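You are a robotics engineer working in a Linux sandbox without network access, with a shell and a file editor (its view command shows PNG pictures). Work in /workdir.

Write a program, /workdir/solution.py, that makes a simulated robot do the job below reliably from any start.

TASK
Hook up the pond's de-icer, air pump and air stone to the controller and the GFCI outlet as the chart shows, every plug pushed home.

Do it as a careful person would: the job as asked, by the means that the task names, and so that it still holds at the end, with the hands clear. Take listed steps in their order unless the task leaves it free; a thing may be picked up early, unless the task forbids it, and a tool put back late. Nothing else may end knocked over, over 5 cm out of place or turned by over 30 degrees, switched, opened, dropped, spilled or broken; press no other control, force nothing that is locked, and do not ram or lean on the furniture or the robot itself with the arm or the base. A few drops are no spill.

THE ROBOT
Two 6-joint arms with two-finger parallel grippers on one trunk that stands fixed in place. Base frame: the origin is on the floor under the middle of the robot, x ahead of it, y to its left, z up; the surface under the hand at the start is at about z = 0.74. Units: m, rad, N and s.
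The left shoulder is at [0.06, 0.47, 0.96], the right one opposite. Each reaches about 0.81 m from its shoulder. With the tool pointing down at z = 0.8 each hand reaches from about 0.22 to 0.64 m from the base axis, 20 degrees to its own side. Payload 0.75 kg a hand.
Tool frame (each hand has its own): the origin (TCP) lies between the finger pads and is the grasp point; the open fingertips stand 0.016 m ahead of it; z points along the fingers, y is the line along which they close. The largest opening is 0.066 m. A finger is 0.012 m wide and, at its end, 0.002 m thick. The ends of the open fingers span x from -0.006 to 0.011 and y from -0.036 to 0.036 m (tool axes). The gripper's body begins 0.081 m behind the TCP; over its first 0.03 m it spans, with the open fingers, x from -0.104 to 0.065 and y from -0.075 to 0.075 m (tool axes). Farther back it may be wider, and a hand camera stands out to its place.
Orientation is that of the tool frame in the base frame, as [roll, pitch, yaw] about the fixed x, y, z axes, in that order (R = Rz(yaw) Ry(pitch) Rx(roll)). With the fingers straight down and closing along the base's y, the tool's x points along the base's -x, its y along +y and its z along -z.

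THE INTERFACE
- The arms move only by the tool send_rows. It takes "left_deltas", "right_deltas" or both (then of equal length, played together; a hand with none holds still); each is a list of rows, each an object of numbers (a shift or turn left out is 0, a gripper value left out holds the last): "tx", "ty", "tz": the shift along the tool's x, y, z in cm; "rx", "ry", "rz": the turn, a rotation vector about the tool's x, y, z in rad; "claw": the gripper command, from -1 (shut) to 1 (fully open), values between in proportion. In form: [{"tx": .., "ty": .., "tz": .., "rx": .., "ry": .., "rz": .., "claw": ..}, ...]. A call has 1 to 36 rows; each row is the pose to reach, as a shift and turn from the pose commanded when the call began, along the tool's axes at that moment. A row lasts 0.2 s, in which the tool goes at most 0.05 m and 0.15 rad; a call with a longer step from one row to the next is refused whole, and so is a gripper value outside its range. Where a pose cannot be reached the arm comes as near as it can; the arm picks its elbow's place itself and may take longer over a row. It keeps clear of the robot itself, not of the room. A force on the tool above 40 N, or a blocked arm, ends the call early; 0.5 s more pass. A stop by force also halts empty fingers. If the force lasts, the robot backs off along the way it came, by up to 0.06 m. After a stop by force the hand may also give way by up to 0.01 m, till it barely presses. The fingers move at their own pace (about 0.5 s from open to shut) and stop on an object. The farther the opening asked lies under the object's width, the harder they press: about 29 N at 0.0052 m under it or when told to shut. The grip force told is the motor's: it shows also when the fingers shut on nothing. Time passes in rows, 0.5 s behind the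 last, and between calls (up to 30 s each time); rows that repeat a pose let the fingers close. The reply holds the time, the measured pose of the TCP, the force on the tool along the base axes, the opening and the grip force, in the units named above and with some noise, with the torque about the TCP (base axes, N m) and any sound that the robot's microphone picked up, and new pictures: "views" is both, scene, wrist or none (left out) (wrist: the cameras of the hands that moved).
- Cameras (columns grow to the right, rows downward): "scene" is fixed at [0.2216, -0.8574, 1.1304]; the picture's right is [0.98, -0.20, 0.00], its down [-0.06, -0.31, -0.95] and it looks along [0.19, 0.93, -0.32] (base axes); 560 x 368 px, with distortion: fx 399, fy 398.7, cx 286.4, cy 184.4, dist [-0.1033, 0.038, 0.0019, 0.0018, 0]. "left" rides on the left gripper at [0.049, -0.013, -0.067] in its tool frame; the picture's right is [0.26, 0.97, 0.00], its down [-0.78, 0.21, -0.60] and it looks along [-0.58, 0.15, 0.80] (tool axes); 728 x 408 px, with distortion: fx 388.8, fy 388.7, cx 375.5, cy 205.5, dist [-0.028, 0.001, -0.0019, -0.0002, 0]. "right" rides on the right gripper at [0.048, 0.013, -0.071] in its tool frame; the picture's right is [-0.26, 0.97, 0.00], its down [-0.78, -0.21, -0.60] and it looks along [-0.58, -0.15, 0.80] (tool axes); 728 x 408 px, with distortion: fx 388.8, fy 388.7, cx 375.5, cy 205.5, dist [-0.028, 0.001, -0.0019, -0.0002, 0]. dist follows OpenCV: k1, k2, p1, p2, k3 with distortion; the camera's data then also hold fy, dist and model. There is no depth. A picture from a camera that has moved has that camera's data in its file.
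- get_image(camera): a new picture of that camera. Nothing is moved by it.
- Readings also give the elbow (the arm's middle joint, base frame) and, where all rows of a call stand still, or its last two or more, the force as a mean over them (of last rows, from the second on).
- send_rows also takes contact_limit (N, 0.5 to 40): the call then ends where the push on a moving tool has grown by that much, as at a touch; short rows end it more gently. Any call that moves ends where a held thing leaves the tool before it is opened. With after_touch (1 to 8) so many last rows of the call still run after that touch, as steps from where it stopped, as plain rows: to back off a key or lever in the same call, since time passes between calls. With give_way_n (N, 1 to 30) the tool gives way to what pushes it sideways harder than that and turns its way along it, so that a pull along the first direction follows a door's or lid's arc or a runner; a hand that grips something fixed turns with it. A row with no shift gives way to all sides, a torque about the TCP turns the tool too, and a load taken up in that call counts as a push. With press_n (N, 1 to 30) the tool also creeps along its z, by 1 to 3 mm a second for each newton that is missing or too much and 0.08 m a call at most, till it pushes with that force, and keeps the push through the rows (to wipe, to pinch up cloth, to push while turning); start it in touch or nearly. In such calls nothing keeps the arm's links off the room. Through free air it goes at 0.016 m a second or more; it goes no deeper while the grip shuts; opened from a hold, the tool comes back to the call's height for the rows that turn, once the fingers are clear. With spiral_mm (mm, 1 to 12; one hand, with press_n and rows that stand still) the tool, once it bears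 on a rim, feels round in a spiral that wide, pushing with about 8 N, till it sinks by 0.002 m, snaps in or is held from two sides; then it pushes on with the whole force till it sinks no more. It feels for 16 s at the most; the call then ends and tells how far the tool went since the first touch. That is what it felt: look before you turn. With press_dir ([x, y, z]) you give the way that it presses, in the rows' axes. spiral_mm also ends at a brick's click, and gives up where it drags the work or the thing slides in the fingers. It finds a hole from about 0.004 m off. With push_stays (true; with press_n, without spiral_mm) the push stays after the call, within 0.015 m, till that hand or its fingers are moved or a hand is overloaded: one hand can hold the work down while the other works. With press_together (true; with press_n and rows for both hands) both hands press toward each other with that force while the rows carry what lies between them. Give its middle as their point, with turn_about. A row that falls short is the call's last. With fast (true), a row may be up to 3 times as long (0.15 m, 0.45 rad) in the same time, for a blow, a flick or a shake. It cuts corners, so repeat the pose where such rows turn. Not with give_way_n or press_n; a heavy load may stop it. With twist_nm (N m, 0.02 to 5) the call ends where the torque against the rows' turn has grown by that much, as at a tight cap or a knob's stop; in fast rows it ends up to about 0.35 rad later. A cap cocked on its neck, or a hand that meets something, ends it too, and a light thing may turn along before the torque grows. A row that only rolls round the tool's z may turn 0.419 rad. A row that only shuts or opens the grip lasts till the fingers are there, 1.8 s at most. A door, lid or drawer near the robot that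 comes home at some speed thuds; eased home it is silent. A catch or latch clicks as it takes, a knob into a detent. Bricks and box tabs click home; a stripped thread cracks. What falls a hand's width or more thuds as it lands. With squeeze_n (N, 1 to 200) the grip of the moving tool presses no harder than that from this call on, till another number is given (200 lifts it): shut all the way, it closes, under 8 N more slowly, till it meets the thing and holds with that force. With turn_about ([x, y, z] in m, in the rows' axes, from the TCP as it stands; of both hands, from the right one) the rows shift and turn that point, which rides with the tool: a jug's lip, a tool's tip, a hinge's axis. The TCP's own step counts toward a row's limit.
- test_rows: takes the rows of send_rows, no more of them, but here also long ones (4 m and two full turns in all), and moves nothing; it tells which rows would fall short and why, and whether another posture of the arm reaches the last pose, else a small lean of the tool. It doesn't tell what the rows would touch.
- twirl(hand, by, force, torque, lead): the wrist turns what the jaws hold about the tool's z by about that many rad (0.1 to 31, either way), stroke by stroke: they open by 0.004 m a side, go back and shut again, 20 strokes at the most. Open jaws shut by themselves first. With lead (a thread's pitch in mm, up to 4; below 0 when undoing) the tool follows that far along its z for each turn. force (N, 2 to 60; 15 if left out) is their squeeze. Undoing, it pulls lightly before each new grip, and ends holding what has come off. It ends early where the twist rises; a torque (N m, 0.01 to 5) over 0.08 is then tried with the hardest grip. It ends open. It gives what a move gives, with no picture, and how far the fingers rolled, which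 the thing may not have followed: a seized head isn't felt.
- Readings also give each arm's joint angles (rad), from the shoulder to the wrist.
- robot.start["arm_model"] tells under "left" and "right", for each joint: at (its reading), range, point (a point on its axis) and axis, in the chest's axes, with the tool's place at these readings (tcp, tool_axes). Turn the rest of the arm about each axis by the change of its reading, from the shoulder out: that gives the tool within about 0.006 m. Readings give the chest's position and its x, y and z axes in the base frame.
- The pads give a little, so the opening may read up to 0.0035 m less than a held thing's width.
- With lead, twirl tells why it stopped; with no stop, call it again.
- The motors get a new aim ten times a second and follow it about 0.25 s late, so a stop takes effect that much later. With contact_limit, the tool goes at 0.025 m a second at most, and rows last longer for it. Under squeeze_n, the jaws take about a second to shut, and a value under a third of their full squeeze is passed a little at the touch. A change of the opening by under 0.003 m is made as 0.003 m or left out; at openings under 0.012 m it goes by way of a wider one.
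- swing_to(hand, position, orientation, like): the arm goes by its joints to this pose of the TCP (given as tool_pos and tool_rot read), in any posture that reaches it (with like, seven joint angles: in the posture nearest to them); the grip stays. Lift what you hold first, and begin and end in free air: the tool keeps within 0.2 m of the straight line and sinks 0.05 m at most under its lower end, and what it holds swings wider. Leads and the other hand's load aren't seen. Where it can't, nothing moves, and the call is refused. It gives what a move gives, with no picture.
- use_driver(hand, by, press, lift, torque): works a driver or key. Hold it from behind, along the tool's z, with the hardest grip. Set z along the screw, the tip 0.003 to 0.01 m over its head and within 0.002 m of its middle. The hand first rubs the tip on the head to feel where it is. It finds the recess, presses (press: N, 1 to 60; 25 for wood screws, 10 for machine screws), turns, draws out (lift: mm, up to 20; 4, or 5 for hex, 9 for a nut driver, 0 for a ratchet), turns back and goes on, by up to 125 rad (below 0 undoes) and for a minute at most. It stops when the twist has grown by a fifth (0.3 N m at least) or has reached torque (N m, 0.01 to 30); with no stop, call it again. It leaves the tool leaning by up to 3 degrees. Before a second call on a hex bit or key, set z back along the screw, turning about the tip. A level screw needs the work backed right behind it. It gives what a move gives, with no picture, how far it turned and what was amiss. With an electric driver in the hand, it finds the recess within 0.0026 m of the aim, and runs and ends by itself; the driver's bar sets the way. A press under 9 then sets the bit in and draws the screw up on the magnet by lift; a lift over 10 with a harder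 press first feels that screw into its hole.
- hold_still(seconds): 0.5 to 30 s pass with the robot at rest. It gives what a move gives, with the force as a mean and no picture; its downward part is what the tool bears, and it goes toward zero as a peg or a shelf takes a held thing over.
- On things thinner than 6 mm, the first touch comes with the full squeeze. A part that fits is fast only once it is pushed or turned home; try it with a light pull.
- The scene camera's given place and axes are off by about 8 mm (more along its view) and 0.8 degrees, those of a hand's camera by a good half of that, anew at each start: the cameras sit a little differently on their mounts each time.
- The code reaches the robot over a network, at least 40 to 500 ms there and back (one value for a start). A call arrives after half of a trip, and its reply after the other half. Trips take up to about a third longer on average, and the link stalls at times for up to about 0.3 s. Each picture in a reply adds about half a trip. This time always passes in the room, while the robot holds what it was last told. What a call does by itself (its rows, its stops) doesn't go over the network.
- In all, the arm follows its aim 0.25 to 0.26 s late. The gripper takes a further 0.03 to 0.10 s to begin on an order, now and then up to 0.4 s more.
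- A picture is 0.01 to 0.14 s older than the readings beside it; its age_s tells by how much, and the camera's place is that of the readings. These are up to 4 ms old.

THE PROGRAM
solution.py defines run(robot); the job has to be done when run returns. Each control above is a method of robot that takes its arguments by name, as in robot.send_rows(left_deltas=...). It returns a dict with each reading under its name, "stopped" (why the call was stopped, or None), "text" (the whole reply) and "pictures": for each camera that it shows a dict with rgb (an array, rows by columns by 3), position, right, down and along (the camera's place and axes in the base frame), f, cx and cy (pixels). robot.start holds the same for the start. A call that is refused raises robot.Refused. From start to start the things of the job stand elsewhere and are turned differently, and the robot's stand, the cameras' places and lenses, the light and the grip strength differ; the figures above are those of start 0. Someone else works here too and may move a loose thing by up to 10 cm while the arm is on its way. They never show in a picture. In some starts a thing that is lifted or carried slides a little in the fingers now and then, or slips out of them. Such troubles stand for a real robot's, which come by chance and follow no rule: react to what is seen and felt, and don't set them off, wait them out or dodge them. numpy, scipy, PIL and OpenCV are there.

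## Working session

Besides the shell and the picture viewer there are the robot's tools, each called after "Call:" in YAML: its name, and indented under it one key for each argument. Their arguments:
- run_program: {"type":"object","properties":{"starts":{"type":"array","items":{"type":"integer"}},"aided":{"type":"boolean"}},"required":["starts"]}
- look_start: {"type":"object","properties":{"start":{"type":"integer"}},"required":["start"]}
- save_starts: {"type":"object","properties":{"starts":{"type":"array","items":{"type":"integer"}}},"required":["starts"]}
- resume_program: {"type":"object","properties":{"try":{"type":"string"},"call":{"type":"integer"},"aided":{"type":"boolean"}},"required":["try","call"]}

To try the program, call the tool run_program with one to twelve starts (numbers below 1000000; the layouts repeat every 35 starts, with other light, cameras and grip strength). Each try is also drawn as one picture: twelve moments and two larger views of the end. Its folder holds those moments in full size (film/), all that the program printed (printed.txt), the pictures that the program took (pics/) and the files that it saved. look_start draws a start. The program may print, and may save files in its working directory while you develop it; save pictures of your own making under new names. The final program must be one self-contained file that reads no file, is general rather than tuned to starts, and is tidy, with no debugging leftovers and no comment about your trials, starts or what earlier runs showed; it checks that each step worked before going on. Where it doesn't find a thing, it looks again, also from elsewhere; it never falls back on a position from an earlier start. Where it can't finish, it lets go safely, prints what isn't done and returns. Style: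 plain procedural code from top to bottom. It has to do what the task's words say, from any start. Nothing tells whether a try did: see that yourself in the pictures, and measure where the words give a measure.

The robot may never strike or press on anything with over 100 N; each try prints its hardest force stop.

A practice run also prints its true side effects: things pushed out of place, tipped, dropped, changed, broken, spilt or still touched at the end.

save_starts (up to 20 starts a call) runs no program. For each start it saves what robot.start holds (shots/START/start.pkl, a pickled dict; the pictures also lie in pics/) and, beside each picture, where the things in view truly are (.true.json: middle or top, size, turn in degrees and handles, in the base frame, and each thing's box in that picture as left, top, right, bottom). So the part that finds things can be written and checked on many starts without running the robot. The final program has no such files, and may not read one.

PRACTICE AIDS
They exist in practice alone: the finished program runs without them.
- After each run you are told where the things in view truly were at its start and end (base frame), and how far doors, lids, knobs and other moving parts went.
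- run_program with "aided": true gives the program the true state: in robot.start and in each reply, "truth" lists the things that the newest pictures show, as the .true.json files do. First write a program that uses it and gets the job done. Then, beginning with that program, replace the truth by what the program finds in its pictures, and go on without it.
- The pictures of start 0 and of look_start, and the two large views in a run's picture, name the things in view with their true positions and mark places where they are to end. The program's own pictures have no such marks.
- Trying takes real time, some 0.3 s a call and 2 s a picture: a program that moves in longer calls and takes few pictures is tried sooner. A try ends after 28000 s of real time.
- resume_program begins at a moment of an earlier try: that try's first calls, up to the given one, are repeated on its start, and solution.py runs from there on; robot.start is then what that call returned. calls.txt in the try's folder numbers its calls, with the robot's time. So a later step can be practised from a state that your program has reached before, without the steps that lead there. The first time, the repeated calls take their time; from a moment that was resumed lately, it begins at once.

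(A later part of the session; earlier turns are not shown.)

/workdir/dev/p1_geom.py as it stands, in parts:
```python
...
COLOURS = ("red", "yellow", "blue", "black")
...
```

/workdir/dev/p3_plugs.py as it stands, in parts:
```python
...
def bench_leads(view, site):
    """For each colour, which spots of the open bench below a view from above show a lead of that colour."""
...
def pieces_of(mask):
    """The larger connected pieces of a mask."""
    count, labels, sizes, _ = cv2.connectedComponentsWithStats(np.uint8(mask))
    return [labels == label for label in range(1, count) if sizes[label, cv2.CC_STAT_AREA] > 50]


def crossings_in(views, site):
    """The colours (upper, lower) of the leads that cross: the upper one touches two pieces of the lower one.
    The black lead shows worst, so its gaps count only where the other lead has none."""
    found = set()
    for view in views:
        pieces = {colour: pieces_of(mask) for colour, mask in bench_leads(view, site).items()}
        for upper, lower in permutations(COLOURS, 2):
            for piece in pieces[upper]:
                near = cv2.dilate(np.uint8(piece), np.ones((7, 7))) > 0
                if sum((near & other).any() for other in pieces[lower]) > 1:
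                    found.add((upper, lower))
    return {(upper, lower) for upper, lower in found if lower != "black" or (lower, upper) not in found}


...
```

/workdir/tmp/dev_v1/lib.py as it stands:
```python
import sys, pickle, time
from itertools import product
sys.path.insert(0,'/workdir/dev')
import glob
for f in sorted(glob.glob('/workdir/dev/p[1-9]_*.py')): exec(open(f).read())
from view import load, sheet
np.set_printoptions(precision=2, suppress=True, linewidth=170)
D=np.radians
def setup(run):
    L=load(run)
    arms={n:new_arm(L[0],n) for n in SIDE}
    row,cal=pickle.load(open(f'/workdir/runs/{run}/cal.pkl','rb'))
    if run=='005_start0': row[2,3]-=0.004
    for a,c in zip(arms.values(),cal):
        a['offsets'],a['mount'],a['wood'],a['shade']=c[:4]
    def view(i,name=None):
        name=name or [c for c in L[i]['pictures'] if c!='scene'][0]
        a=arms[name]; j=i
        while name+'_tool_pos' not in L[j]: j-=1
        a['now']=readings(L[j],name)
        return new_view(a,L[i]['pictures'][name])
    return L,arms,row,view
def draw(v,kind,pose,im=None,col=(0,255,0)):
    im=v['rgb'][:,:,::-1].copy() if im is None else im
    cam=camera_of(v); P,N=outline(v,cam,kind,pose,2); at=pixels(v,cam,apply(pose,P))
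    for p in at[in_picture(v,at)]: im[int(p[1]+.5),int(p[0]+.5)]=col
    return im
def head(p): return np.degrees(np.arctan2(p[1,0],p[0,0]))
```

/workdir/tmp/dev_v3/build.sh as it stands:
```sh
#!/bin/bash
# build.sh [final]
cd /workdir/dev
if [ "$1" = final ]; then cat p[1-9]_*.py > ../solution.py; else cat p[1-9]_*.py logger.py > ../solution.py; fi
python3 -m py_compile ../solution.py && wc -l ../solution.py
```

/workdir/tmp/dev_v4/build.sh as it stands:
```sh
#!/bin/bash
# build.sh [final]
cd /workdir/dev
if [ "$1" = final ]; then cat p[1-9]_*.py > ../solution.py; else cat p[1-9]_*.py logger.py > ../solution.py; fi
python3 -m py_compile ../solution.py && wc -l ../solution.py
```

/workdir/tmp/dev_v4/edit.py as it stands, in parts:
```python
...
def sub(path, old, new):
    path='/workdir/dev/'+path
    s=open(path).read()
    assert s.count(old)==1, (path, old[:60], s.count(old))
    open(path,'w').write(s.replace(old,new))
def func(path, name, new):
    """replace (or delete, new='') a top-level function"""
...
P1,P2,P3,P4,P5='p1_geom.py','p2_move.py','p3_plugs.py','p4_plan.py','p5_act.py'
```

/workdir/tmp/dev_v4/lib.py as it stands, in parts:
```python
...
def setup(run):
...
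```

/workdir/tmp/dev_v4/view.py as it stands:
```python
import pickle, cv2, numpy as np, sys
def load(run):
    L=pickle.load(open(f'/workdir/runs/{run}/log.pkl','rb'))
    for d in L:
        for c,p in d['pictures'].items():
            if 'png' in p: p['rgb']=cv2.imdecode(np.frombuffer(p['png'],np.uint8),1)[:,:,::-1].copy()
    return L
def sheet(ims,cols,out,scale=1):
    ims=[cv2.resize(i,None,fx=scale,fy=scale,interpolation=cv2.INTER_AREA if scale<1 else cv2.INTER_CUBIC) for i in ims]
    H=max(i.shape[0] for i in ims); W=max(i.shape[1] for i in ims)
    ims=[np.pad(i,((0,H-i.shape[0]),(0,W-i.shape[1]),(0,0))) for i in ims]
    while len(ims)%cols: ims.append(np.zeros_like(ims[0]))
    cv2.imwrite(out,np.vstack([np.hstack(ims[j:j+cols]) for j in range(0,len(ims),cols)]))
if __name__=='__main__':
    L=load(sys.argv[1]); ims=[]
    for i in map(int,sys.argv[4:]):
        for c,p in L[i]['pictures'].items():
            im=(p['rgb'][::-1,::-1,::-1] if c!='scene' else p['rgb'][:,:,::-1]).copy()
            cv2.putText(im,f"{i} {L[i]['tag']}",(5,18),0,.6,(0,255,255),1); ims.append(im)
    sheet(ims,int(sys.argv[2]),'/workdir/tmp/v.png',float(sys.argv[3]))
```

```bash
cd /workdir; cat dev/p4_plan.py
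```

```text
# -------------------------------------------------------------------- planning

def clearance(site, points):
    """How far points stay from the devices, the plugs in their sockets and the robot's base."""
    boxes = np.array(DEVICES + [(-0.02, MARKS[name][1], 0.02, PLUGS[KINDS[name]][1] / 2, 0.0, MARKS[name][2] + 0.015)
                                for name in site["plugged"]])
    local = apply(inverse(site["row"]), points)[:, None]
    aside = np.linalg.norm(np.maximum(abs(local[..., :2] - boxes[:, :2]) - boxes[:, 2:4], 0), axis=2) - boxes[:, 4]
    devices = np.hypot(np.maximum(aside, 0), np.maximum(local[..., 2] - boxes[:, 5], 0)).min(1)
    beyond = np.maximum(points[:, ::2] - (BASE_FRONT, site["arms"][0]["shoulder"][2] - BASE_BELOW), 0)
    return np.minimum(devices, np.linalg.norm(beyond, axis=1))


@lru_cache(maxsize=None)
def hand_points(opening):
    """Points on the hand's underside, in the tool's frame: fingers, rail, camera and bracket."""
    plates = [(-0.0013 - 0.39 * up, 0.0085 + 0.27 * up, opening / 2 + 0.002 + 0.443 * up, 0.016 - up) for up in np.arange(0, 0.062, 0.01)]
    plates += [(-0.032, 0.025, 0.076, -0.08), (-0.032, 0.025, 0.076, -0.1), (0.03, 0.065, 0.023, -0.07),
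               (0.03, 0.067, 0.023, -0.097), (-0.115, -0.04, 0.028, -0.095)]
    return np.array([(x, y, z) for low, high, half, z in plates
                     for x in np.linspace(low, high, int((high - low) / 0.02) + 2) for y in np.linspace(-half, half, int(half / 0.007) + 2)])


def short_of(value, wanted):
    return max(1 - value / wanted, 0)


def awkwardness(site, arm, pose, opening):
    """What a tool pose costs for being near the arm's limits or near the devices; infinite if it won't do."""
    ease = comfort(posture(arm, pose))
    if ease < 0.01:
        return np.inf
    points = apply(pose, hand_points(opening))
    body = points[hand_points(opening)[:, 2] < -0.06]
    room = min(clearance(site, points).min(), body[:, 2].min() - site["row"][2, 3] - 0.015)
    if room < 0.002:
        return np.inf
    return 4 * short_of(ease, 0.3) ** 2 + 10 * short_of(ease, 0.12) ** 2 + 5 * short_of(room, 0.012) ** 2


def seat_of(site, socket):
    """The pose of a plug that is home in a socket."""
    _, left, high, _ = MARKS[socket]
    return site["row"] @ frame((-HALF_BODY, left, high + (EARTH_BELOW if socket == "GFCI" else 0)))


def is_round(kind):
    return PLUGS[kind][0] != "black"


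def rolled(pose, angle):
    return pose @ frame(axes=turn([angle, 0, 0]))


def lying(site, pose, kind):
    """The level pose on the bench under a pose."""
    return level(np.r_[pose[:2, 3], site["row"][2, 3] + PLUGS[kind][2] / 2], heading_of(pose[:3, 0]))


def grasp_of(kind, plug, tilt, lean, high=False):
    """For a lying plug: the tool's pose with a fingertip on the bench, the plug's pose in the shut hand and the
    opening to come with. A square plug rolls up to lie flat between leaning pads. A high grasp lies farther
    forward and stays above a cord beside the plug."""
    _, width, height, _ = PLUGS[kind]
    axes, span, middle = hand_axes(0, tilt, lean), width, height / 2
    if not is_round(kind):
        span = width * np.cos(lean) + height * abs(np.sin(lean))
        middle = (height * np.cos(lean) + width * abs(np.sin(lean))) / 2
    lowest = min((finger(width, side, 0)[0] @ axes[2]).min() for side in (-1, 1))
    depth = (middle + lowest - 0.003 * axes[2, 0]) / axes[2, 2]
    if high:
        depth = max(depth, min(depth + 0.007, 0.0145 - 0.008 * abs(lean)))
    hold = frame((0.003, 0, depth), hand_axes(0, tilt).T) @ frame((-0.003 if high else 0.003, 0, 0))
    return rolled(frame(UP * (middle - height / 2)) @ plug, lean) @ inverse(hold), hold, round(span + 0.01, 3)


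def hover_over(grasp):
    return grasp @ frame((0.01, 0, -0.04))


def grasp_way(site, arm, kind, plug, tilt, lean, high=False):
    """One way to pick a lying plug up, with its cost."""
    grasp, hold, opening = grasp_of(kind, plug, tilt, lean, high)
    cost = awkwardness(site, arm, grasp, opening)
    if cost < np.inf:
        cost += awkwardness(site, arm, hover_over(grasp), opening) / 2
        cost += (lean / (0.3 if is_round(kind) else 0.22)) ** 2 + ((tilt - 0.35) / 0.2) ** 2
    return {"cost": cost, "arm": arm, "tilt": tilt, "lean": lean, "high": high, "hold": hold}


def grasps_for(site, kind, plug, high):
    """The best way to pick a lying plug up, for each arm and tilt that has one."""
    leans = np.radians(np.arange(-40, 41, 5) if is_round(kind) else np.arange(-30, 31, 5))
    ways = [min((grasp_way(site, arm, kind, plug, tilt, lean, high) for lean in leans), key=lambda way: way["cost"])
            for arm, tilt in product(site["arms"], np.radians(np.arange(-10, 46, 5)))]
    return [way for way in ways if way["cost"] < np.inf]


def way_in(site, socket, arm, hold):
    """The cost of plugging a held plug in, and the best roll of the plug for it."""
    kind, seat, options = KINDS[socket], seat_of(site, socket), []
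    opening = PLUGS[kind][1] + 0.008
    for roll in np.radians(np.arange(-20, 21, 10) if is_round(kind) else [0]):
        cost = sum(awkwardness(site, arm, rolled(seat @ frame((-back, 0, 0)), roll) @ inverse(hold), opening) for back in (0, 0.065))
        options.append((cost + (roll / 0.3) ** 2 + 10 * abs(seat[1, 3] - arm["shoulder"][1]), roll))
    return min(options)


def waiting_for(site, socket, arm, hold):
    """The pose before its socket at which a held plug and the socket's mark both show."""
    return rolled(seat_of(site, socket) @ frame((-0.065, 0, 0.004)), way_in(site, socket, arm, hold)[1])


def from_behind(site, socket):
    """The best way to take a plug in its socket by the sleeve behind its body: the arm, the plug's roll
    and its pose in the hand when the fingers' front edges bear on the body."""
    options, others = [], dict(site, plugged=site["plugged"] - {socket})
    for arm, tilt, roll in product(site["arms"], (0.2, 0.35, 0.5), (-0.3, 0, 0.3)):
        hold = frame((-0.0038, 0, 0.009), hand_axes(0, tilt).T) @ frame((HALF_BODY, 0, 0))
        pose = rolled(seat_of(site, socket), roll) @ inverse(hold)
        cost = awkwardness(others, arm, pose, 0.03) + awkwardness(others, arm, hover_over(pose), 0.03)
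        cost += ((tilt - 0.35) / 0.15) ** 2 + (roll / 0.3) ** 2 + 10 * abs(pose[1, 3] - arm["shoulder"][1])
        options.append((cost, arm, roll, hold))
    return min(options, key=first)[1:]


def direct_plan(site, socket, grasps):
    """The cost and the grasp of the best way from the bench straight into a socket."""
    options = [(way["cost"] + way_in(site, socket, way["arm"], way["hold"])[0], way) for way in grasps]
    return min([(np.inf, None)] + options, key=first)


def mate_of(socket):
    """The socket at the other end of a socket's lead, and the distance between that lead's plugs."""
    for inner, outer, length in LEADS:
        if socket in (inner, outer):
            return (outer if socket == inner else inner), length


def before(site, socket, distance):
    """The point of the bench at a distance before a socket."""
    return apply(site["row"], (-distance, MARKS[socket][1], 0))


def distances(points, point):
    return np.linalg.norm(points[:, :2] - point[:2], axis=1)


def anchor_of(site, socket):
    """Where the cord of a socket's plug comes from."""
    mate = mate_of(socket)[0]
    return site["loose"][mate][:3, 3] if mate in site["loose"].keys() - site["plugged"] else before(site, mate, 0.06)


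def trapped(site, socket, plug):
    """Tells whether a plug's cord may run under the loop of a connected lead, well to the side of its socket.
    To carry the plug back over that loop would wind the two leads together."""
    x, y, _ = apply(inverse(site["row"]) @ plug, np.linspace((0, 0, 0), (-0.16, 0, 0), 17)).T
    legs = [MARKS[name][1] for lead in LEADS if set(lead[:2]) <= site["plugged"] for name in lead[:2]]
    return any(abs(leg - MARKS[socket][1]) > 0.07 and (y[0] - leg) * np.sign(leg - MARKS[socket][1]) > -0.015
               and ((x > -0.17) & (abs(y - leg) < 0.02)).any() for leg in legs)


def rest_for(site, socket, grasps):
    """The cost, the grasp and the place for laying a plug down where it is easy to take to its socket.
    The stiff lead would spring back from a sharp bend, so it is swung about its other end and bent little."""
    kind, plug, anchor, (mate, length) = KINDS[socket], site["loose"][socket], anchor_of(site, socket), mate_of(socket)
    others = [pose[:3, 3] for name, pose in site["loose"].items() if name != socket]
    entries = [(way_in(site, socket, arm, grasp_of(kind, plug, tilt, 0)[1])[0], arm, tilt)
               for arm, tilt in product(site["arms"], np.radians([20, 30, 40]))]
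    options = [(np.inf, None, None)]
    for back, aside, bend in grid((0.11, 0.26, 0.05), (-0.24, 0.24, 0.06), (-0.8, 0.8, 0.8)):
        point = apply(site["row"], (-back, MARKS[socket][1] + aside, 0))
        old, new = (plug[:3, 3] - anchor)[:2], (point - anchor)[:2]
        if mate in site["plugged"] and np.hypot(*new) > length - 0.09:
            continue
        place = lying(site, level(point, heading_of(plug[:3, 0]) + heading_of(new) - heading_of(old) + bend), kind)
        cost = min(30, *(entry + grasp_way(site, arm, kind, place, tilt, 0)["cost"] for entry, arm, tilt in entries))
        cost += sum(10 * short_of(np.linalg.norm(other - point), 0.07) for other in others)
        cost += 15 * short_of(clearance(site, place[None, :3, 3])[0], 0.11) + 10 * trapped(site, socket, place)
        cost += 25 * abs(np.hypot(*new) - np.hypot(*old)) + 2 * abs(bend)
        options += [(cost + way["cost"] + awkwardness(site, way["arm"], place @ inverse(way["hold"]), 0.035), way, place)
                    for way in grasps]
    return min(options, key=first)


def cord_grasps(site, cord, others):
    """Ways to pinch a cord where it lies straight and alone: (cost, arm, pose)."""
    for point in cord[np.unique(np.round(cord[:, :2] / 0.015), axis=0, return_index=True)[1]]:
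        near = cord[distances(cord, point) < 0.013]
        middle = near.mean(0) - UP * 0.002
        spreads, ways = np.linalg.eigh(np.cov(near[:, :2].T, bias=True))
        if spreads[0] > 0.0028 ** 2 or spreads[1] < 0.006 ** 2 or distances(others, middle).min(initial=1) < 0.02:
            continue
        options = []
        for arm, flip, tilt, lean in product(site["arms"], (0, np.pi), (0, 0.25, 0.5), (0, -0.25, 0.25)):
            pose = frame(middle, hand_axes(heading_of(ways[:, 1]) + flip, tilt, lean)) @ frame((-0.003, 0, -0.016))
            cost = awkwardness(site, arm, pose, 0.03) + awkwardness(site, arm, hover_over(pose), 0.03)
            options.append((cost + tilt + 16 * abs(lean) + abs(posture(arm, pose)[5]), arm, pose))
        if min(options, key=first)[0] < 10:
            yield min(options, key=first)


def trailing(end, hand, shifts):
    """For each shift of a hand that drags a cord: the pose in which the plug at its end comes to lie."""
    leash, places = np.hypot(*(end - hand)[:2]) + 1e-6, np.tile(end, (len(shifts), 1))
    for share in np.linspace(0.1, 1, 10):
        span = (places - hand - share * shifts) * [1, 1, 0]
        places -= span * np.maximum(1 - leash / (np.linalg.norm(span, axis=1, keepdims=True) + 1e-9), 0)
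    return [level(place, heading_of(way)) for place, way in zip(places, span)]


def drag_for(site, socket, leads, end):
    """How to drag the loose end of a socket's lead into the open: the arm, its pose on the cord,
    the shift and the plug's pose after it; None if there is no way."""
    colour, anchor, (mate, length) = MARKS[socket][0], anchor_of(site, socket), mate_of(socket)
    cord, others = leads[colour], np.vstack([points for name, points in leads.items() if name != colour])
    cord = cord[(distances(cord, anchor) > 0.05) & (distances(cord, anchor) < length + 0.03)]
    if len(cord) < 20:
        return None
    if end is None:
        end = cord[distances(cord, anchor).argmax()]
        end = end + 0.05 * (end - anchor) / np.linalg.norm(end - anchor)
    shifts, best = grid((-0.16, 0.12, 0.02), (-0.2, 0.2, 0.02), 0), (np.inf, None)
    for pinch, arm, pose in cord_grasps(site, cord, others):
        hand, leash = pose[:3, 3], np.linalg.norm(pose[:3, 3] - end)
        taut = max(length - 0.09 - leash, np.linalg.norm(hand - anchor)) if mate in site["plugged"] else np.inf
        for shift, place in zip(shifts, trailing(end, hand, shifts)):
            cost = pinch + 20 * leash + 5 * np.linalg.norm(shift) + 4 * max(-0.3 - place[0, 0], 0)
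            cost += 10 * np.linalg.norm(place[:3, 3] - before(site, socket, 0.16))
            if cost > best[0] or np.linalg.norm(place[:3, 3] - end) < 0.04 or np.linalg.norm(hand + shift - anchor) > taut:
                continue
            passing = min(distances(others, hand + share * shift).min(initial=1) for share in np.linspace(0.2, 1, 5))
            cost += 16 * short_of(passing, 0.025) + 12 * short_of(distances(others, place[:3, 3]).min(initial=1), 0.05)
            cost += 15 * short_of(clearance(site, place[None, :3, 3])[0], 0.11) + 12 * trapped(site, socket, place)
            if cost < best[0]:
                cost += awkwardness(site, arm, frame(shift) @ pose, 0.03)
                best = min(best, (cost, (arm, pose, shift, place)), key=first)
    return best[1]


def lead_order(site, crossings):
    """The leads in the order to connect them: one that lies on another before that one, else those nearer the devices first."""
    waiting, order = sorted(LEADS, key=lambda lead: -site["loose"].get(lead[0], np.eye(4))[0, 3]), []
    while waiting:
        free = [lead for lead in waiting if not any((MARKS[other[0]][0], MARKS[lead[0]][0]) in crossings for other in waiting)]
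        order.append((free or waiting)[0])
        waiting.remove(order[-1])
    return order
```

```bash
cd /workdir; cat dev/p5_act.py; cat dev/logger.py; cat dev/t_o.py
```

```text
# ---------------------------------------------------------------- finding plugs

def likely_plugs(view, site, kind):
    """What may be plugs of a kind in a view, as (score, pose), best first. A partly hidden one scores low."""
    found = [(score, pose) for score, pose in plugs_in(view, site, kind) if score > 0.55]
    if found and not is_round(kind):
        rivals = [entry for entry in plugs_in(view, site, "mains" if kind == "appliance" else "appliance") if wholly_shown(view, entry[1])]
        found = [(score, pose) for score, pose in found
                 if not any(other > score and apart(pose, there)[0] < 0.025 for other, there in rivals)]
    return sorted(((score * (1 if wholly_shown(view, pose) else 0.75), pose) for score, pose in found), key=first, reverse=True)


def note_plugs(site, views):
    """Notes where the survey shows the plug for each socket. Of two that are alike, the outer socket gets the outer one."""
    for inner, outer, _ in LEADS:
        kinds, outward = (KINDS[inner], KINDS[outer]), np.sign(MARKS[outer][1])
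        found = {kind: sorted((entry for view in views for entry in likely_plugs(view, site, kind) if entry[0] > 0.62),
                              key=first, reverse=True) for kind in set(kinds)}
        ends = [pose for _, pose in found[kinds[0]][:1]]
        sockets = [inner, outer] if ends else [outer]
        ends += [pose for _, pose in found[kinds[1]] if all(apart(pose, end)[0] > 0.05 for end in ends)][:1]
        if kinds[0] == kinds[1]:
            ends.sort(key=lambda pose: outward * pose[1, 3])
            if len(ends) == 1 and outward * ends[0][1, 0] > 0:
                sockets = [outer]
        site["loose"].update(zip(sockets, ends))


def use(robot, site, arm):
    """Clears the way for one arm, and parks this one too if it has lost track of its command."""
    for other in site["arms"]:
        if other is not arm or other["astray"]:
            park(robot, other)


def look_at(robot, site, point, distance, heading):
    """A view of a point, from about a distance and between the open fingers of the hand that has it easiest."""
    options = []
    for arm, turned, tipped, scale in product(site["arms"], (0, -0.5, 0.5), (0, 0.2, 0.4), (1.0, 0.8, 1.3)):
        axes = hand_axes(heading + turned, tipped - 0.25)
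        pose = frame(point - axes @ (arm["mount"][:3, 3] + scale * distance * np.array([-0.48, 0, 0.88])), axes)
        cost = max(awkwardness(site, arm, frame(UP * up) @ pose, WIDEST) for up in (0, -0.025))
        cost += abs(turned) + 3 * tipped + 4 * abs(scale - 1) + 2 * abs(point[1] - arm["shoulder"][1])
        options.append((cost + 0.5 * (apart(tool_now(arm), parking(arm))[0] < 0.04), arm, pose))
    cost, arm, pose = min(options, key=first)
    if cost == np.inf:
        return None
    use(robot, site, arm)
    travel(robot, arm, pose, WIDEST)
    return look(robot, arm)


def find_plug(robot, site, socket):
    """Looks for a socket's plug: first where it should lie, then all over the bench, and closer
    at whatever is doubtful. Returns its pose and the view that shows it, or twice None."""
    kind, (mate, length) = KINDS[socket], mate_of(socket)
    expected = site["loose"][socket][:3, 3] if socket in site["loose"] else before(site, socket, 0.14)
    anchor = before(site, mate, 0.095)
    sweep = [np.array([x, y, expected[2]]) for x in (0.42, 0.27) for y in np.arange(-0.5, 0.61, 0.18)]
    if mate in site["plugged"]:
        expected = anchor + (expected - anchor) * min(1, (length - 0.11) / np.linalg.norm(expected - anchor))
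        sweep = [point for point in sweep if np.linalg.norm(point - anchor) < length + 0.05]
    sweep.sort(key=lambda point: np.linalg.norm(point - expected))
    looks, doubtful = [(point, 0.36, 0.0) for point in [expected] + sweep], []
    while looks:
        view = look_at(robot, site, *looks.pop(0))
        found = likely_plugs(view, site, kind) if view else []
        if mate in site["plugged"]:
            found = [entry for entry in found if np.linalg.norm(entry[1][:3, 3] - anchor) < length + 0.05]
        elif mate in site["loose"] and KINDS[mate] == kind and len(looks) > 6:
            found = [entry for entry in found if np.linalg.norm(entry[1][:3, 3] - expected) < apart(entry[1], site["loose"][mate])[0]]
        if found and found[0][0] > 0.78:
            return found[0][1], view
        for score, pose in found[:1]:
            times = sum(apart(pose, there)[0] < 0.04 for _, there, _ in doubtful)
            doubtful.append((score, pose, view))
            if times < 2:
                looks.insert(0, (pose[:3, 3], 0.26, -np.sign(pose[1, 3]) * times))
    return max(doubtful, key=first)[1:] if doubtful else (None, None)


# --------------------------------------------------------------- handling plugs

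def holding(arm, kind):
    """Tells whether the shut fingers have a plug's body between them, and no cord with it."""
    return -0.003 < arm["now"]["width"] - PLUGS[kind][1] < -0.0002


def let_go(robot, arm):
    """Opens the fingers a little and draws the hand back."""
    grip(robot, arm, max(arm["now"]["width"] + 0.01, 0.022))
    move(robot, arm, frame(UP * 0.01) @ tool_now(arm) @ frame((0, 0, -0.055)), pace=0.02)


def lower_onto(robot, arm, grasp, to_bench):
    """Brings the fingers down from above a grasp, either until they touch the bench or just to the grasp.
    Tells whether they got there without landing on something else."""
    stations = (-30, -23, -16, -10, -5) + ((-1, 2, 4, 6, 8, 10, 12) if to_bench else (-2, 0, 0, 0))
    creep(robot, arm, frame(UP * 0.002 * to_bench) @ grasp, grasp[:3, 2], stations, (0, 0, 0.016), 6.0)
    return (inverse(grasp) @ tool_now(arm))[2, 3] > -0.008


def pick_up(robot, site, kind, plug, way):
    """Picks a lying plug up. Returns its pose in the hand, or None with the hand empty."""
    arm, shape = way["arm"], (way["tilt"], way["lean"], way["high"])
    grasp, hold, opening = grasp_of(kind, plug, *shape)
    use(robot, site, arm)
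    travel(robot, arm, hover_over(grasp), opening)
    score, plug = plug_on_bench(look(robot, arm), kind, plug, 0.008)
    grasp = grasp_of(kind, level(plug[:3, 3], heading_of(plug[:3, 0])), *shape)[0]
    if score < 0.6 or awkwardness(site, arm, grasp, opening) == np.inf:
        return None
    if lower_onto(robot, arm, grasp, not way["high"]):
        grip(robot, arm, 0)
    if abs(arm["now"]["width"] - PLUGS[kind][1]) < 0.003:
        hold = hold @ frame(((inverse(tool_now(arm) @ hold) @ plug)[0, 3], 0, 0))
        move(robot, arm, frame(UP * 0.01) @ tool_now(arm) @ frame((0, 0, -0.03)), pace=0.012)
        seen = plug_in_hand(look(robot, arm), kind, hold) if holding(arm, kind) else None
        if seen is not None:
            return seen
        if arm["now"]["width"] > 0.003:
            move(robot, arm, frame(UP * 0.004) @ grasp, pace=0.012)
    let_go(robot, arm)
    return None


def drag_out(robot, site, socket, plug):
    """Drags a plug that can't be taken where it lies, or that doesn't show, into the open by its cord.
    Tells whether there was a way to try that."""
    views = []
    for arm in site["arms"]:
        use(robot, site, arm)
        park(robot, arm)
        views += [look_from(robot, arm, *pose) for pose in BENCH_LOOKS]
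    plan = drag_for(site, socket, leads_in(views, site), None if plug is None else plug[:3, 3])
    if plan is None:
        return False
    arm, grasp, shift, place = plan
    use(robot, site, arm)
    travel(robot, arm, hover_over(grasp), 0.026)
    if lower_onto(robot, arm, grasp, True) and 0.0007 < grip(robot, arm, 0) < 0.01:
        tow(robot, arm, *(frame(step) @ grasp for step in (UP * 0.03, shift + UP * 0.03, shift + UP * 0.01)))
        site["loose"][socket] = place
    let_go(robot, arm)
    return True


def carry(robot, site, arm, hold, target):
    """Takes the held plug away from the devices, over the leads and down to a pose. Tells whether it got there."""
    row, here = site["row"], tool_now(arm) @ hold
    goals = []
    for pose in (here, target):
        x, y, _ = apply(inverse(row), pose[:3, 3])
        goals.append(frame(apply(row, [min(x, -0.085), y, 0.072]), pose[:3, :3]) @ inverse(hold))
    return tow(robot, arm, *goals, target @ inverse(hold))


def put_down(robot, site, socket, arm, hold, place):
    """Lays the held plug on the bench: at a place or, if its lead doesn't let it get there, where it is."""
    if not carry(robot, site, arm, hold, frame(UP * 0.025) @ place):
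        place = lying(site, tool_now(arm) @ hold, KINDS[socket])
        tow(robot, arm, frame(UP * 0.025) @ place @ inverse(hold))
    creep(robot, arm, place @ inverse(hold), -UP, (-14, -8, -3, 0, 2, 4, 6, 8), touch=6.0)
    let_go(robot, arm)
    site["loose"][socket] = place


def aim_at(view, site, socket):
    """The seat of a socket, put right by where its mark shows in a view."""
    row, seat = site["row"], seat_of(site, socket)
    seen = measure_mark(view, row, socket, 0.35)
    if seen is None:
        return seat
    camera, middle = camera_of(view), mark_at(row, socket)
    slopes = (pixels(view, camera, middle + 0.001 * row[:3, 1:3].T) - pixels(view, camera, middle)).T / 0.001
    return seat @ frame(np.r_[0, np.linalg.solve(slopes, seen - pixels(view, camera, middle))])


def past(arm, seat, hold):
    """How far the held plug has got past its seat; below zero while it stands out."""
    return (inverse(seat) @ tool_now(arm) @ hold)[0, 3]


def drive(robot, arm, seat, hold, force, most):
    """Pushes the held plug along its seat's axis until it snaps home or the force has reached the most, and returns
    that force. Whenever it sticks it is pushed harder; past the first light push it is also kept straight and rocked."""
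    sways, sway = cycle(SWAYS), np.zeros(2)
    while force <= most and not arm["snapped"]:
        depth, *aside = (inverse(seat) @ tool_now(arm) @ hold)[:3, 3]
        if depth > 0.004 or np.hypot(*aside) > 0.005 or arm["now"]["width"] < 0.002:
            break
        steer = np.clip(-2000 * np.array(aside), -5, 5) + sway if force > FEELING_FORCE else (0, 0)
        push(robot, arm, seat @ frame((depth + 0.0015, 0, 0)) @ inverse(hold), seat, force, steer)
        if past(arm, seat, hold) - depth < 0.001 and not arm["snapped"]:
            force, sway = force + 1.5, np.multiply(next(sways), (arm["side"], 1))
    return force


def ease_off(robot, arm, seat, hold, force):
    """Gives a plug that has snapped home a last push, and takes the force off."""
    for load in ([force] if arm["snapped"] else []) + [0.0]:
        push(robot, arm, seat @ frame((past(arm, seat, hold), 0, 0)) @ inverse(hold), seat, load)


def plug_in(robot, site, socket, arm, hold):
    """Pushes the plug that is held before its socket in, as far as the grip on its body allows. The hand ends empty."""
    kind, waiting = KINDS[socket], waiting_for(site, socket, arm, hold)
    nose = PLUGS[kind][3]
    for aside, up in np.divide(AIMS, 1000):
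        view = look(robot, arm)
        seen = plug_in_hand(view, kind, hold) if holding(arm, kind) else None
        if seen is None:
            break
        hold = seen
        cost, roll = way_in(site, socket, arm, hold)
        if cost == np.inf:
            break
        seat = rolled(aim_at(view, site, socket), roll)
        creep(robot, arm, seat @ frame((-nose, arm["side"] * aside, up)) @ inverse(hold), seat[:3, 0],
              (-27, -19, -13, -9, -6, -4, -2, 0, 2, 4, 6, 8, 10), apply(hold, (HALF_BODY + nose, 0, 0)))
        touch = past(arm, seat, hold)
        force = drive(robot, arm, seat, hold, 2.0, FEELING_FORCE) if touch > -nose - 0.004 else 0.0
        inside = past(arm, seat, hold) > max(min(touch + 0.0015, 0.003 - nose), -nose - 0.002)
        if inside:
            force = drive(robot, arm, seat, hold, force, BODY_FORCE)
            inside = past(arm, seat, hold) > 0.003 - nose
        ease_off(robot, arm, seat, hold, force)
        if inside or arm["now"]["width"] < 0.003:
            site["plugged"].add(socket)
            if arm["snapped"]:
                site["home"].add(socket)
            break
        move(robot, arm, frame(UP * 0.006) @ waiting @ inverse(hold), pace=0.015)
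    if socket not in site["plugged"] and arm["now"]["width"] > 0.003:
        place = rest_for(site, socket, [{"cost": 0, "arm": arm, "hold": hold}])[2]
        put_down(robot, site, socket, arm, hold, lying(site, waiting @ frame((-0.04, 0, 0)), kind) if place is None else place)
    else:
        site["loose"][socket] = lying(site, tool_now(arm) @ hold, kind)
        let_go(robot, arm)


def inspect(robot, site, socket):
    """Looks at the plug in a socket and notes if it is not there or not home. Returns its seat and its gap."""
    arm, roll, hold = from_behind(site, socket)
    use(robot, site, arm)
    for back in (0.01, 0.03):
        travel(robot, arm, hover_over(rolled(seat_of(site, socket) @ frame((-back, 0, 0)), roll) @ inverse(hold)), 0.044)
        view = look(robot, arm)
        seat = aim_at(view, site, socket)
        gap = gap_at(view, socket, seat)
        if gap is not None:
            break
    if gap is None:
        site["plugged"].discard(socket)
    if gap is None or gap > 0.002:
        site["home"].discard(socket)
    return seat, gap


def push_home(robot, site, socket):
    """Takes a plug that stands out of its socket by its sleeve and pushes against its body until it is home.
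    One that hangs by its tip would buckle under that, and is first pushed on by its body."""
    _, width, _, nose = PLUGS[KINDS[socket]]
    seat, gap = inspect(robot, site, socket)
    if gap is None:
        return
    if gap < 0.0012 and socket in site["pushed"]:
        site["home"].add(socket)
        return
    arm, roll, hold = from_behind(site, socket)
    seat, hanging = rolled(seat, roll), gap > nose - 0.0035
    if hanging:
        hold = hold @ frame((-0.016, 0, 0))
    goal = seat @ frame((-gap - 0.0015, 0, 0)) @ inverse(hold)
    move(robot, arm, frame(-0.017 * seat[:3, 0]) @ goal, opening=width + 0.02 if hanging else 0.028, pace=0.015)
    creep(robot, arm, goal, seat[:3, 0], (-12, -8, -5, -2, 0, 0))
    if 0.003 < grip(robot, arm, 0) < width + 0.002:
        force = drive(robot, arm, seat, hold, *((2.0, BODY_FORCE) if hanging else (8.0, FULL_FORCE)))
        ease_off(robot, arm, seat, hold, force)
        if arm["snapped"] or force > FULL_FORCE:
            site["pushed"].add(socket)
        if arm["snapped"]:
            site["home"].add(socket)
    let_go(robot, arm)


def fetch(robot, site, socket, plug, high):
    """Picks a socket's plug up and plugs it in, or lays it down better where it lies awkwardly.
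    Tells whether it could be taken away."""
    kind = KINDS[socket]
    grasps = grasps_for(site, kind, plug, high)
    (cost, way), place = direct_plan(site, socket, grasps), None
    if cost > 16:
        _, way, place = min((cost - 2, way, None), rest_for(site, socket, grasps), key=first)
    hold = None if way is None else pick_up(robot, site, kind, plug, way)
    if hold is None:
        return False
    arm = way["arm"]
    if place is None and carry(robot, site, arm, hold, waiting_for(site, socket, arm, hold)):
        plug_in(robot, site, socket, arm, hold)
        return True
    put_down(robot, site, socket, arm, hold, rolled(plug, way["lean"]) if place is None else place)
    return place is not None


def connect(robot, site, socket):
    """Works at one socket until its plug is home, for so many steps at most."""
    kind, misses, drags = KINDS[socket], 0, 0
    for _ in range(12):
        if socket in site["home"]:
            return
        if socket in site["plugged"]:
            push_home(robot, site, socket)
            continue
        plug, view = find_plug(robot, site, socket)
        if plug is not None:
            plug = site["loose"][socket] = lying(site, plug, kind)
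        if plug is None or misses == 2:
            if not drag_out(robot, site, socket, plug):
                return
            misses = 0
        elif (drags < 4 and trapped(site, socket, plug)) or (drags < 2 and crowded(view, kind, plug)):
            drags += 1 if drag_out(robot, site, socket, plug) else 4
        elif not fetch(robot, site, socket, plug, high=misses == 1):
            misses += 1


def hook_up(robot, site, leads):
    """Connects lead after lead, checks all the plugs and mends what is amiss.
    A plug that can't be got at has another turn when the other end of its lead is in."""
    for _ in range(3):
        for inner, outer, _ in leads:
            for socket in (inner, outer, inner):
                connect(robot, site, socket)
        for socket in MARKS:
            if socket in site["plugged"]:
                inspect(robot, site, socket)
        if len(site["home"]) == len(MARKS):
            return


def run(robot):
    arms = [new_arm(robot.start, name) for name in SIDE]
    site = {"arms": arms, "loose": {}, "plugged": set(), "pushed": set(), "home": set()}
    try:
        site["row"], views = survey(robot, arms)
        if site["row"] is None:
            print("The devices could not be made out.")
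        else:
            note_plugs(site, views)
            hook_up(robot, site, lead_order(site, crossings_in(views, site)))
        for arm in arms:
            park(robot, arm)
    except robot.Refused as refusal:
        print("A move was refused:", refusal)
        for arm in arms:
            let_go(robot, arm)
    missing = [socket for socket in MARKS if socket not in site["home"]]
    if missing:
        print("Not done: no plug is home in", ", ".join(missing))


# ---- development only
import copy, pickle, time, traceback
LOG = []
TAG = ['']
NOTES = []
np.set_printoptions(precision=1, suppress=True, linewidth=200)


def say(*a):
    NOTES.append(f'{len(LOG) - 1:4d} ' + ' '.join(str(x) for x in a))


class Spy:
    def __init__(self, robot):
        self.robot, self.Refused, self.start = robot, robot.Refused, robot.start
        self.keep('start', {}, robot.start)

    def keep(self, name, args, r):
        d = {k: v for k, v in r.items() if k not in ('pictures', 'text')}
        d['pictures'] = {}
        for c, p in (r.get('pictures') or {}).items():
            p = dict(p)
            p['png'] = cv2.imencode('.png', np.asarray(p.pop('rgb'))[:, :, ::-1])[1].tobytes()
            d['pictures'][c] = p
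        d.update(call=name, args=args, tag=TAG[0], marks=[])
        LOG.append(d)
        odd = {k: v for k, v in r.items() if (k in ('stopped', 'heard') or 'reach' in k or 'short' in k) and v and v != 'snap'}
        if odd: say('   !!', odd)
        return r

    def __getattr__(self, name):
        return lambda **k: self.keep(name, k, getattr(self.robot, name)(**k))


def _p(p):
    return None if p is None else f'{p[:3, 3] * 1e3} h{np.degrees(np.arctan2(p[1, 0], p[0, 0])):.0f} p{np.degrees(np.arcsin(p[2, 0])):.1f}'


def _h(h):
    return None if h is None else f'{h[:3, 3] * 1e3} tilt{np.degrees(np.arcsin(h[2, 0])):.1f} yaw{np.degrees(np.arcsin(h[1, 0])):.1f}'


def _way(w):
    return None if w is None else f"{w['arm']['name']} " + ' '.join(f'{k}{np.degrees(w[k]):.0f}' for k in ('tilt', 'lean') if k in w) + f" {'HIGH' if w.get('high') else ''} c{w['cost']:.1f}"


DEPTH = []


def spy(name, after=None, before=None, only_under=None):
    if name not in globals(): return
    f = globals()[name]
    def g(*a, **k):
        on = only_under is None or (DEPTH and DEPTH[-1] in only_under)
        if before and on: before(*a, **k)
        DEPTH.append(name)
        try: r = f(*a, **k)
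        finally: DEPTH.pop()
        try:
            if after and on: after(r, *a, **k)
        except Exception as e: say('SPY', name, repr(e))
        return r
    globals()[name] = g


def _mark(kind, pose):
    if pose is not None: LOG[-1]['marks'].append((kind, pose))


def _cal(r, arms, views):
    say('cal', None if r is None else _p(r), [(np.degrees(a['offsets']), a['mount'][:3, 3] * 1e3) for a in arms])
    pickle.dump((r, [(a['offsets'], a['mount'], a['wood'], a['shade']) for a in arms]), open('cal.pkl', 'wb'))


def _rel(arm, seat, hold):
    return (inverse(seat) @ tool_now(arm) @ hold)[:3, 3] * 1e3


def _f(v):
    return '(' + ','.join(f'{x:.1f}' for x in v) + ')'


STEPS, CUR = [], []
spy('calibrate', _cal)
spy('find_fingers', lambda r, a, v: r or say('FINGERS NOT FITTED', a['name']))
spy('note_plugs', lambda r, site, v: [say('  loose', k, _p(p)) for k, p in site['loose'].items()])
spy('connect', lambda r, robot, site, socket, *a: socket in site['home'] or say('=> FAILED', socket), lambda robot, site, socket, *a: (TAG.__setitem__(0, socket), socket in site['home'] or say('==', socket, f"t={max(d.get('time_s') or 0 for d in LOG)}")))
spy('likely_plugs', lambda r, view, site, kind: ([_mark(kind, p) for s, p in r], say('  sees', view['arm']['name'], [f'{s:.2f} {_p(p)}' for s, p in r[:2]])), only_under=['find_plug'])
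for _n in ('find_plug', 'plugs_in', 'fetch', 'plug_in'): spy(_n)
spy('rest_for', lambda r, *a: say('  rest', f'{r[0]:.1f}', _way(r[1]), _p(r[2])))
spy('direct_plan', lambda r, *a: say('  direct', f'{r[0]:.1f}', _way(r[1])), only_under=['fetch'])
spy('pick_up', lambda r, *a: r is None and say('  NOT picked'))
spy('plug_on_bench', lambda r, view, kind, pose, *a: (_mark(kind, r[1]), say('  hover', f'{r[0]:.2f}', _p(r[1]), 'moved', (r[1] - pose)[:3, 3] * 1e3)), only_under=['pick_up'])


def _creep_at(r, robot, arm, *a, **k):
    goal, way, point = CUR
    e = (apply(tool_now(arm), point) - apply(goal, point)) * 1e3
    side = goal[:3, 1]
    STEPS.append(_f([e @ way, e @ side, e @ np.cross(way, side)]))


def _cmd(r, robot, arm, *a, **k):
    LOG[-1].update(aims={arm['name']: arm['aim']})
    if DEPTH and DEPTH[-1] == 'creep': _creep_at(r, robot, arm)


spy('command', _cmd)
spy('creep', lambda r, *a, **k: say('  creep', ' '.join(STEPS[-6:])), lambda robot, arm, goal, way, st, point=(0, 0, 0), *a, **k: (STEPS.clear(), CUR.__setitem__(slice(None), (goal, way, point))))
spy('grip', lambda r, robot, arm, opening, **k: opening == 0 and say('  grip', r))
spy('best_match', lambda r, *a, **k: STEPS.append(f'{r[0]:.2f}' + _f(r[1][[0, 2, 4]] * [1e3, 1e3, 57])), only_under=['plug_in_hand', 'gap_at'])
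spy('fit_plug', lambda r, view, kind, *a: (STEPS.append(f'share{r[1]:.2f}'), _mark(kind, r[0])), only_under=['plug_in_hand', 'gap_at'])
spy('plug_in_hand', lambda r, view, kind, hold, *a: say('  in hand', _h(r), ' '.join(STEPS)), lambda *a: STEPS.clear())
spy('gap_at', lambda r, *a: say('  gap', TAG[0], None if r is None else f'{r * 1e3:.1f}', ' '.join(STEPS)), lambda *a: STEPS.clear())
spy('inspect', None, lambda robot, site, socket: TAG.__setitem__(0, socket))
spy('aim_at', lambda r, view, site, socket: say('  aim', (inverse(seat_of(site, socket)) @ r)[1:3, 3] * 1e3), only_under=['plug_in'])
spy('push', lambda r, robot, arm, pose, seat, force, *a: STEPS.append(f"{force:.0f}:{_rel(arm, *CUR)[0]:.1f}" + (f"/{_rel(arm, *CUR)[1]:.1f}" if force > 15 else '')), only_under=['drive'])
spy('drive', lambda r, robot, arm, seat, hold, *a: STEPS and say('  drive', ' '.join(STEPS), 'end', _f(_rel(arm, seat, hold)), 'F', _f(arm['now']['force']), 'SNAP' if arm['snapped'] else ''),
    lambda robot, arm, seat, hold, *a: (STEPS.clear(), CUR.__setitem__(slice(None), (seat, hold))))
spy('drag_for', lambda r, site, socket, leads, end: say('  DRAG', None if end is None else end * 1e3, {k: len(v) for k, v in leads.items()}, r and (r[0]['name'], r[1][:3, 3] * 1e3, r[2] * 1e3, _p(r[3]))))
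spy('park', lambda r, robot, arm: LOG[-1].setdefault('aims', {}).update({arm['name']: arm['aim']}))
for _n in ('find_plug', 'push_home'): spy(_n, None, lambda robot, site, *a: LOG[-1].update(site=copy.deepcopy({k: site[k] for k in ('loose', 'plugged', 'pushed', 'home')})))
spy('tow', lambda r, *a: r or say('  SNAG'))
spy('crowded', lambda r, *a: r and say('  CROWDED'))
spy('trapped', lambda r, *a: r and say('  TRAPPED'), only_under=['connect'])
spy('lead_order', lambda r, site, c: say('order', [l[0] for l in r], c))
spy('put_down', lambda r, *a: say('  put down'))
_run = run


def run(robot):
    t = time.process_time()
    try:
        _run(Spy(robot))
    except Exception:
        say(traceback.format_exc()); print(traceback.format_exc()[-600:])
    finally:
        say('cpu', round(time.process_time() - t))
        pickle.dump(LOG, open('log.pkl', 'wb'))
        open('notes.txt', 'w').write('\n'.join(NOTES) + '\n')
import sys,re; sys.path.insert(0,'/workdir/dev')
from lib import *
for run in [f'014_start{s}' for s in (1,7,9)]+[f'016_start{s}' for s in (15,17,18,6,8)]:
    L,arms,row,view=setup(run)
    site={'arms':list(arms.values()),'row':row,'plugged':set(),'loose':{},'home':set(),'pushed':set()}
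    idx=[i for i in range(1,60) if L[i]['pictures']][:18 if run<'016' else 20]
    views=[view(i) for i in idx]; views=[v for v in views if v['read'][2,3]>0.95]
    note_plugs(site,views); c=crossings_in(views,site)
    print(run,c,[l[0] for l in lead_order(site,c)])
for kind in ('appliance','red','yellow','mains'):
    print(kind,[(l,[round(grasp_of(kind,np.eye(4),0.35,D(l),h)[1][2,3]*1e3,1) for h in (0,1)]) for l in (0,15,30)])
for run in [f'014_start{s}' for s in range(12)]+[f'016_start{s}' for s in (12,13,14,15,16,17,18,19,4,6,8,11)]:
    L,arms,row,view=setup(run)
    seen=set()
    for l in open(f'/workdir/runs/{run}/notes.txt'):
        m=re.match(r'\s*(\d+)\s+(direct|CROWDED) ?(\S*)',l)
        if m and L[int(m.group(1))]['marks']:
            i=int(m.group(1)); k,p=L[i]['marks'][0]; socket=L[i]['tag']
            j=max(j for j in range(i+1) if 'site' in L[j]); site=dict(L[j]['site'],row=row,arms=list(arms.values()))
            p=site['loose'][socket]=lying(site,p,k)
            if trapped(site,socket,p) and socket not in seen: seen.add(socket); print(run,i,socket,'TRAPPED',apply(inverse(row),p[:3,3])[:2]*1e3,round(head(p)))
            if m.group(2)=='direct' and float(m.group(3))>16 and (socket,1) not in seen:
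                seen.add((socket,1)); t=time.time(); g=grasps_for(site,k,p,False); d=direct_plan(site,socket,g); r=rest_for(site,socket,g)
                print(run,i,socket,p[:2,3]*1e3,round(head(p)),'direct %.1f rest %.1f'%(d[0],r[0]),r[1] and (r[1]['arm']['name'],round(np.degrees(r[1]['lean'])),r[2][:2,3]*1e3,round(head(r[2]))),'%.1fs'%(time.time()-t))
```

```bash
cd /workdir; cat dev/edit.py; python3 - <<'E'
import sys; sys.path.insert(0,'/workdir/dev')
from edit import *
sub(P3,"near = cv2.dilate(np.uint8(piece), np.ones((7, 7))) > 0","near = cv2.dilate(np.uint8(piece), np.ones((11, 11))) > 0")
sub(P4,"""            if cost > best[0] or np.linalg.norm(place[:3, 3] - end) < 0.04 or np.linalg.norm(hand + shift - anchor) > taut:
                continue
""","""            if cost > best[0] or np.linalg.norm(place[:3, 3] - end) < 0.04:
                continue
            if np.linalg.norm(hand + shift - anchor) > taut or abs(hand[1] + shift[1]) > max(abs(hand[1]), 0.58):
                continue
""")
E
dev/build.sh; OMP_NUM_THREADS=1 timeout 500 python3 dev/t_o.py 2>&1 | head -12; python3 dev/names.py | grep -vi unused; awk 'length>125{print FILENAME":"FNR": "length}' dev/p[1-5]*.py
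```

```text
import re
def sub(path, old, new):
    path='/workdir/dev/'+path
    s=open(path).read()
    assert s.count(old)==1, (path, old[:60], s.count(old))
    open(path,'w').write(s.replace(old,new))
def func(path, name, new):
    """replace (or delete, new='') a top-level function"""
    path='/workdir/dev/'+path
    s=open(path).read()
    m=re.search(r'^def '+name+r'\(.*?(?=\n\n\n|\n*\Z)',s,re.S|re.M)
    assert m,(path,name)
    end=m.end()
    if not new: end=min(end+3,len(s))
    open(path,'w').write(s[:m.start()]+new.strip('\n')+s[end:])
P1,P2,P3,P4,P5='p1_geom.py','p2_move.py','p3_plugs.py','p4_plan.py','p5_act.py'
1653 ../solution.py
014_start1 set() ['PUMP', 'POWER', 'HEATER', 'AIR']
014_start7 {('black', 'red')} ['PUMP', 'POWER', 'HEATER', 'AIR']
014_start9 {('red', 'yellow')} ['POWER', 'AIR', 'HEATER', 'PUMP']
016_start15 set() ['POWER', 'PUMP', 'AIR', 'HEATER']
016_start17 {('red', 'blue')} ['POWER', 'PUMP', 'HEATER', 'AIR']
016_start18 {('blue', 'yellow')} ['AIR', 'PUMP', 'POWER', 'HEATER']
016_start6 {('black', 'red')} ['PUMP', 'AIR', 'POWER', 'HEATER']
016_start8 {('red', 'blue'), ('blue', 'red')} ['PUMP', 'POWER', 'AIR', 'HEATER']
appliance [(0, [np.float64(9.5), np.float64(13.5)]), (15, [np.float64(10.0), np.float64(11.4)]), (30, [np.float64(10.6), np.float64(9.3)])]
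red [(0, [np.float64(9.5), np.float64(13.5)]), (15, [np.float64(12.2), np.float64(11.4)]), (30, [np.float64(14.6), np.float64(12.6)])]
yellow [(0, [np.float64(12.1), np.float64(13.5)]), (15, [np.float64(14.3), np.float64(12.2)]), (30, [np.float64(16.2), np.float64(14.1)])]
mains [(0, [np.float64(6.3), np.float64(11.2)]), (15, [np.float64(6.8), np.float64(11.4)]), (30, [np.float64(7.4), np.float64(9.3)])]
shadows run in finger_outline
shadows grid in rough_row
shadows run in measure_mark
shadows run in outline
long lines 9 max 141
dev/p3_plugs.py:15: 138
dev/p3_plugs.py:153: 126
dev/p3_plugs.py:154: 133
dev/p3_plugs.py:160: 131
dev/p3_plugs.py:162: 136
dev/p3_plugs.py:177: 126
dev/p3_plugs.py:182: 128
dev/p4_plan.py:19: 138
dev/p4_plan.py:23: 141
dev/p4_plan.py:106: 133
dev/p4_plan.py:247: 128
dev/p4_plan.py:250: 127
dev/p5_act.py:9: 139
dev/p5_act.py:12: 128
dev/p5_act.py:73: 134
dev/p5_act.py:238: 127
```

```bash
cd /workdir; cat > dev/t_o2.py <<'E'
import sys,re; sys.path.insert(0,'/workdir/dev')
from lib import *
for run in [f'014_start{s}' for s in range(12)]+[f'016_start{s}' for s in (12,13,14,15,16,17,18,19,6,8)]:
    L,arms,row,view=setup(run)
    site={'arms':list(arms.values()),'row':row,'plugged':set(),'loose':{},'home':set(),'pushed':set()}
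    idx=[i for i in range(1,60) if L[i]['pictures']][:18 if run<'016' else 20]
    views=[view(i) for i in idx]; views=[v for v in views if v['read'][2,3]>0.95]
    gaps={}
    for v in views:
        pieces = {colour: pieces_of(mask) for colour, mask in bench_leads(v, site).items()}
        for upper, lower in permutations(COLOURS, 2):
            for piece in pieces[upper]:
                away = cv2.distanceTransform(np.uint8(~piece), cv2.DIST_L2, 3)
                n=sorted(away[o].min() for o in pieces[lower])+[99,99]
                if n[1]<9: gaps.setdefault((upper,lower),[]).append(round(float(n[1]),1))
    print(run,gaps)
E
OMP_NUM_THREADS=1 timeout 550 python3 dev/t_o2.py
```

```text
014_start0 {}
014_start1 {}
014_start2 {}
014_start3 {}
014_start4 {}
014_start5 {}
014_start6 {('red', 'black'): [8.6, 2.9], ('black', 'red'): [2.9, 8.6]}
014_start7 {('red', 'black'): [2.9, 1.9], ('black', 'red'): [1.9, 2.9]}
014_start8 {('red', 'blue'): [1.0]}
014_start9 {('red', 'yellow'): [1.0], ('yellow', 'red'): [8.3]}
014_start10 {}
014_start11 {}
016_start12 {}
016_start13 {}
016_start14 {}
016_start15 {('red', 'blue'): [5.7, 5.7]}
016_start16 {}
016_start17 {('red', 'blue'): [1.0, 1.0]}
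016_start18 {('blue', 'yellow'): [1.9, 1.0, 1.4]}
016_start19 {}
016_start6 {('red', 'black'): [3.8, 3.8], ('black', 'red'): [3.8, 3.8]}
016_start8 {('blue', 'red'): [4.8], ('red', 'blue'): [1.0, 1.0, 1.0]}
```

```bash
cd /workdir; python3 - <<'E'
import sys; sys.path.insert(0,'/workdir/dev')
from edit import *
func(P3,'crossings_in','''
def crossings_in(views, site):
    """The colours (upper, lower) of the leads that cross: the upper one touches two pieces of the lower one.
    The black lead shows worst, so a break in it counts for less."""
    gaps = dict.fromkeys(permutations(COLOURS, 2), 5.0)
    for view in views:
        pieces = {colour: pieces_of(mask) for colour, mask in bench_leads(view, site).items()}
        for upper, lower in gaps:
            for piece in pieces[upper]:
                away = cv2.distanceTransform(np.uint8(~piece), cv2.DIST_L2, 3) + 1.5 * (lower == "black")
                gaps[upper, lower] = min([gaps[upper, lower]] + sorted(away[other].min() for other in pieces[lower])[1:])
    return {(upper, lower) for upper, lower in gaps if gaps[upper, lower] < gaps[lower, upper]}
''')
E
dev/build.sh; OMP_NUM_THREADS=1 timeout 500 python3 dev/t_o.py 2>&1 | head -8; cat dev/t_smoke.py | head -40
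```

```text
1652 ../solution.py
014_start1 set() ['PUMP', 'POWER', 'HEATER', 'AIR']
014_start7 {('black', 'red')} ['PUMP', 'POWER', 'HEATER', 'AIR']
014_start9 {('red', 'yellow')} ['POWER', 'AIR', 'HEATER', 'PUMP']
016_start15 set() ['POWER', 'PUMP', 'AIR', 'HEATER']
016_start17 {('red', 'blue')} ['POWER', 'PUMP', 'HEATER', 'AIR']
016_start18 {('blue', 'yellow')} ['AIR', 'PUMP', 'POWER', 'HEATER']
016_start6 {('black', 'red')} ['PUMP', 'AIR', 'POWER', 'HEATER']
016_start8 {('red', 'blue')} ['PUMP', 'POWER', 'HEATER', 'AIR']
import sys; sys.path.insert(0,'/workdir/dev')
from lib import *
L,arms,row,view=setup('009_start0')
site={'arms':list(arms.values()),'row':row,'plugged':set(MARKS),'loose':{}}
for s in MARKS:
    a,roll,hold=from_behind(site,s); print(s,a['name'],roll,np.degrees(np.arcsin(hold[2,0])))
for i,s in ((119,'PUMP'),(183,'POWER'),(202,'POWER'),(412,'AIR'),(412,'PUMP'),(251,'12 V')):
    v=view(i); print(i,s,gap_at(v,KINDS[s],aim_at(v,site,s)))
site['plugged']=set()
t=time.time(); g=grasps_for(site,'blue',level((0.228,-0.197,0.7465),D(-132))); print(time.time()-t,[(w['arm']['name'],round(w['cost'],1),np.degrees(w['tilt']).round(),np.degrees(w['lean']).round()) for w in g])
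print([(s,p[:3,3]) for s,p in likely_plugs(view(89),site,'appliance')])
```

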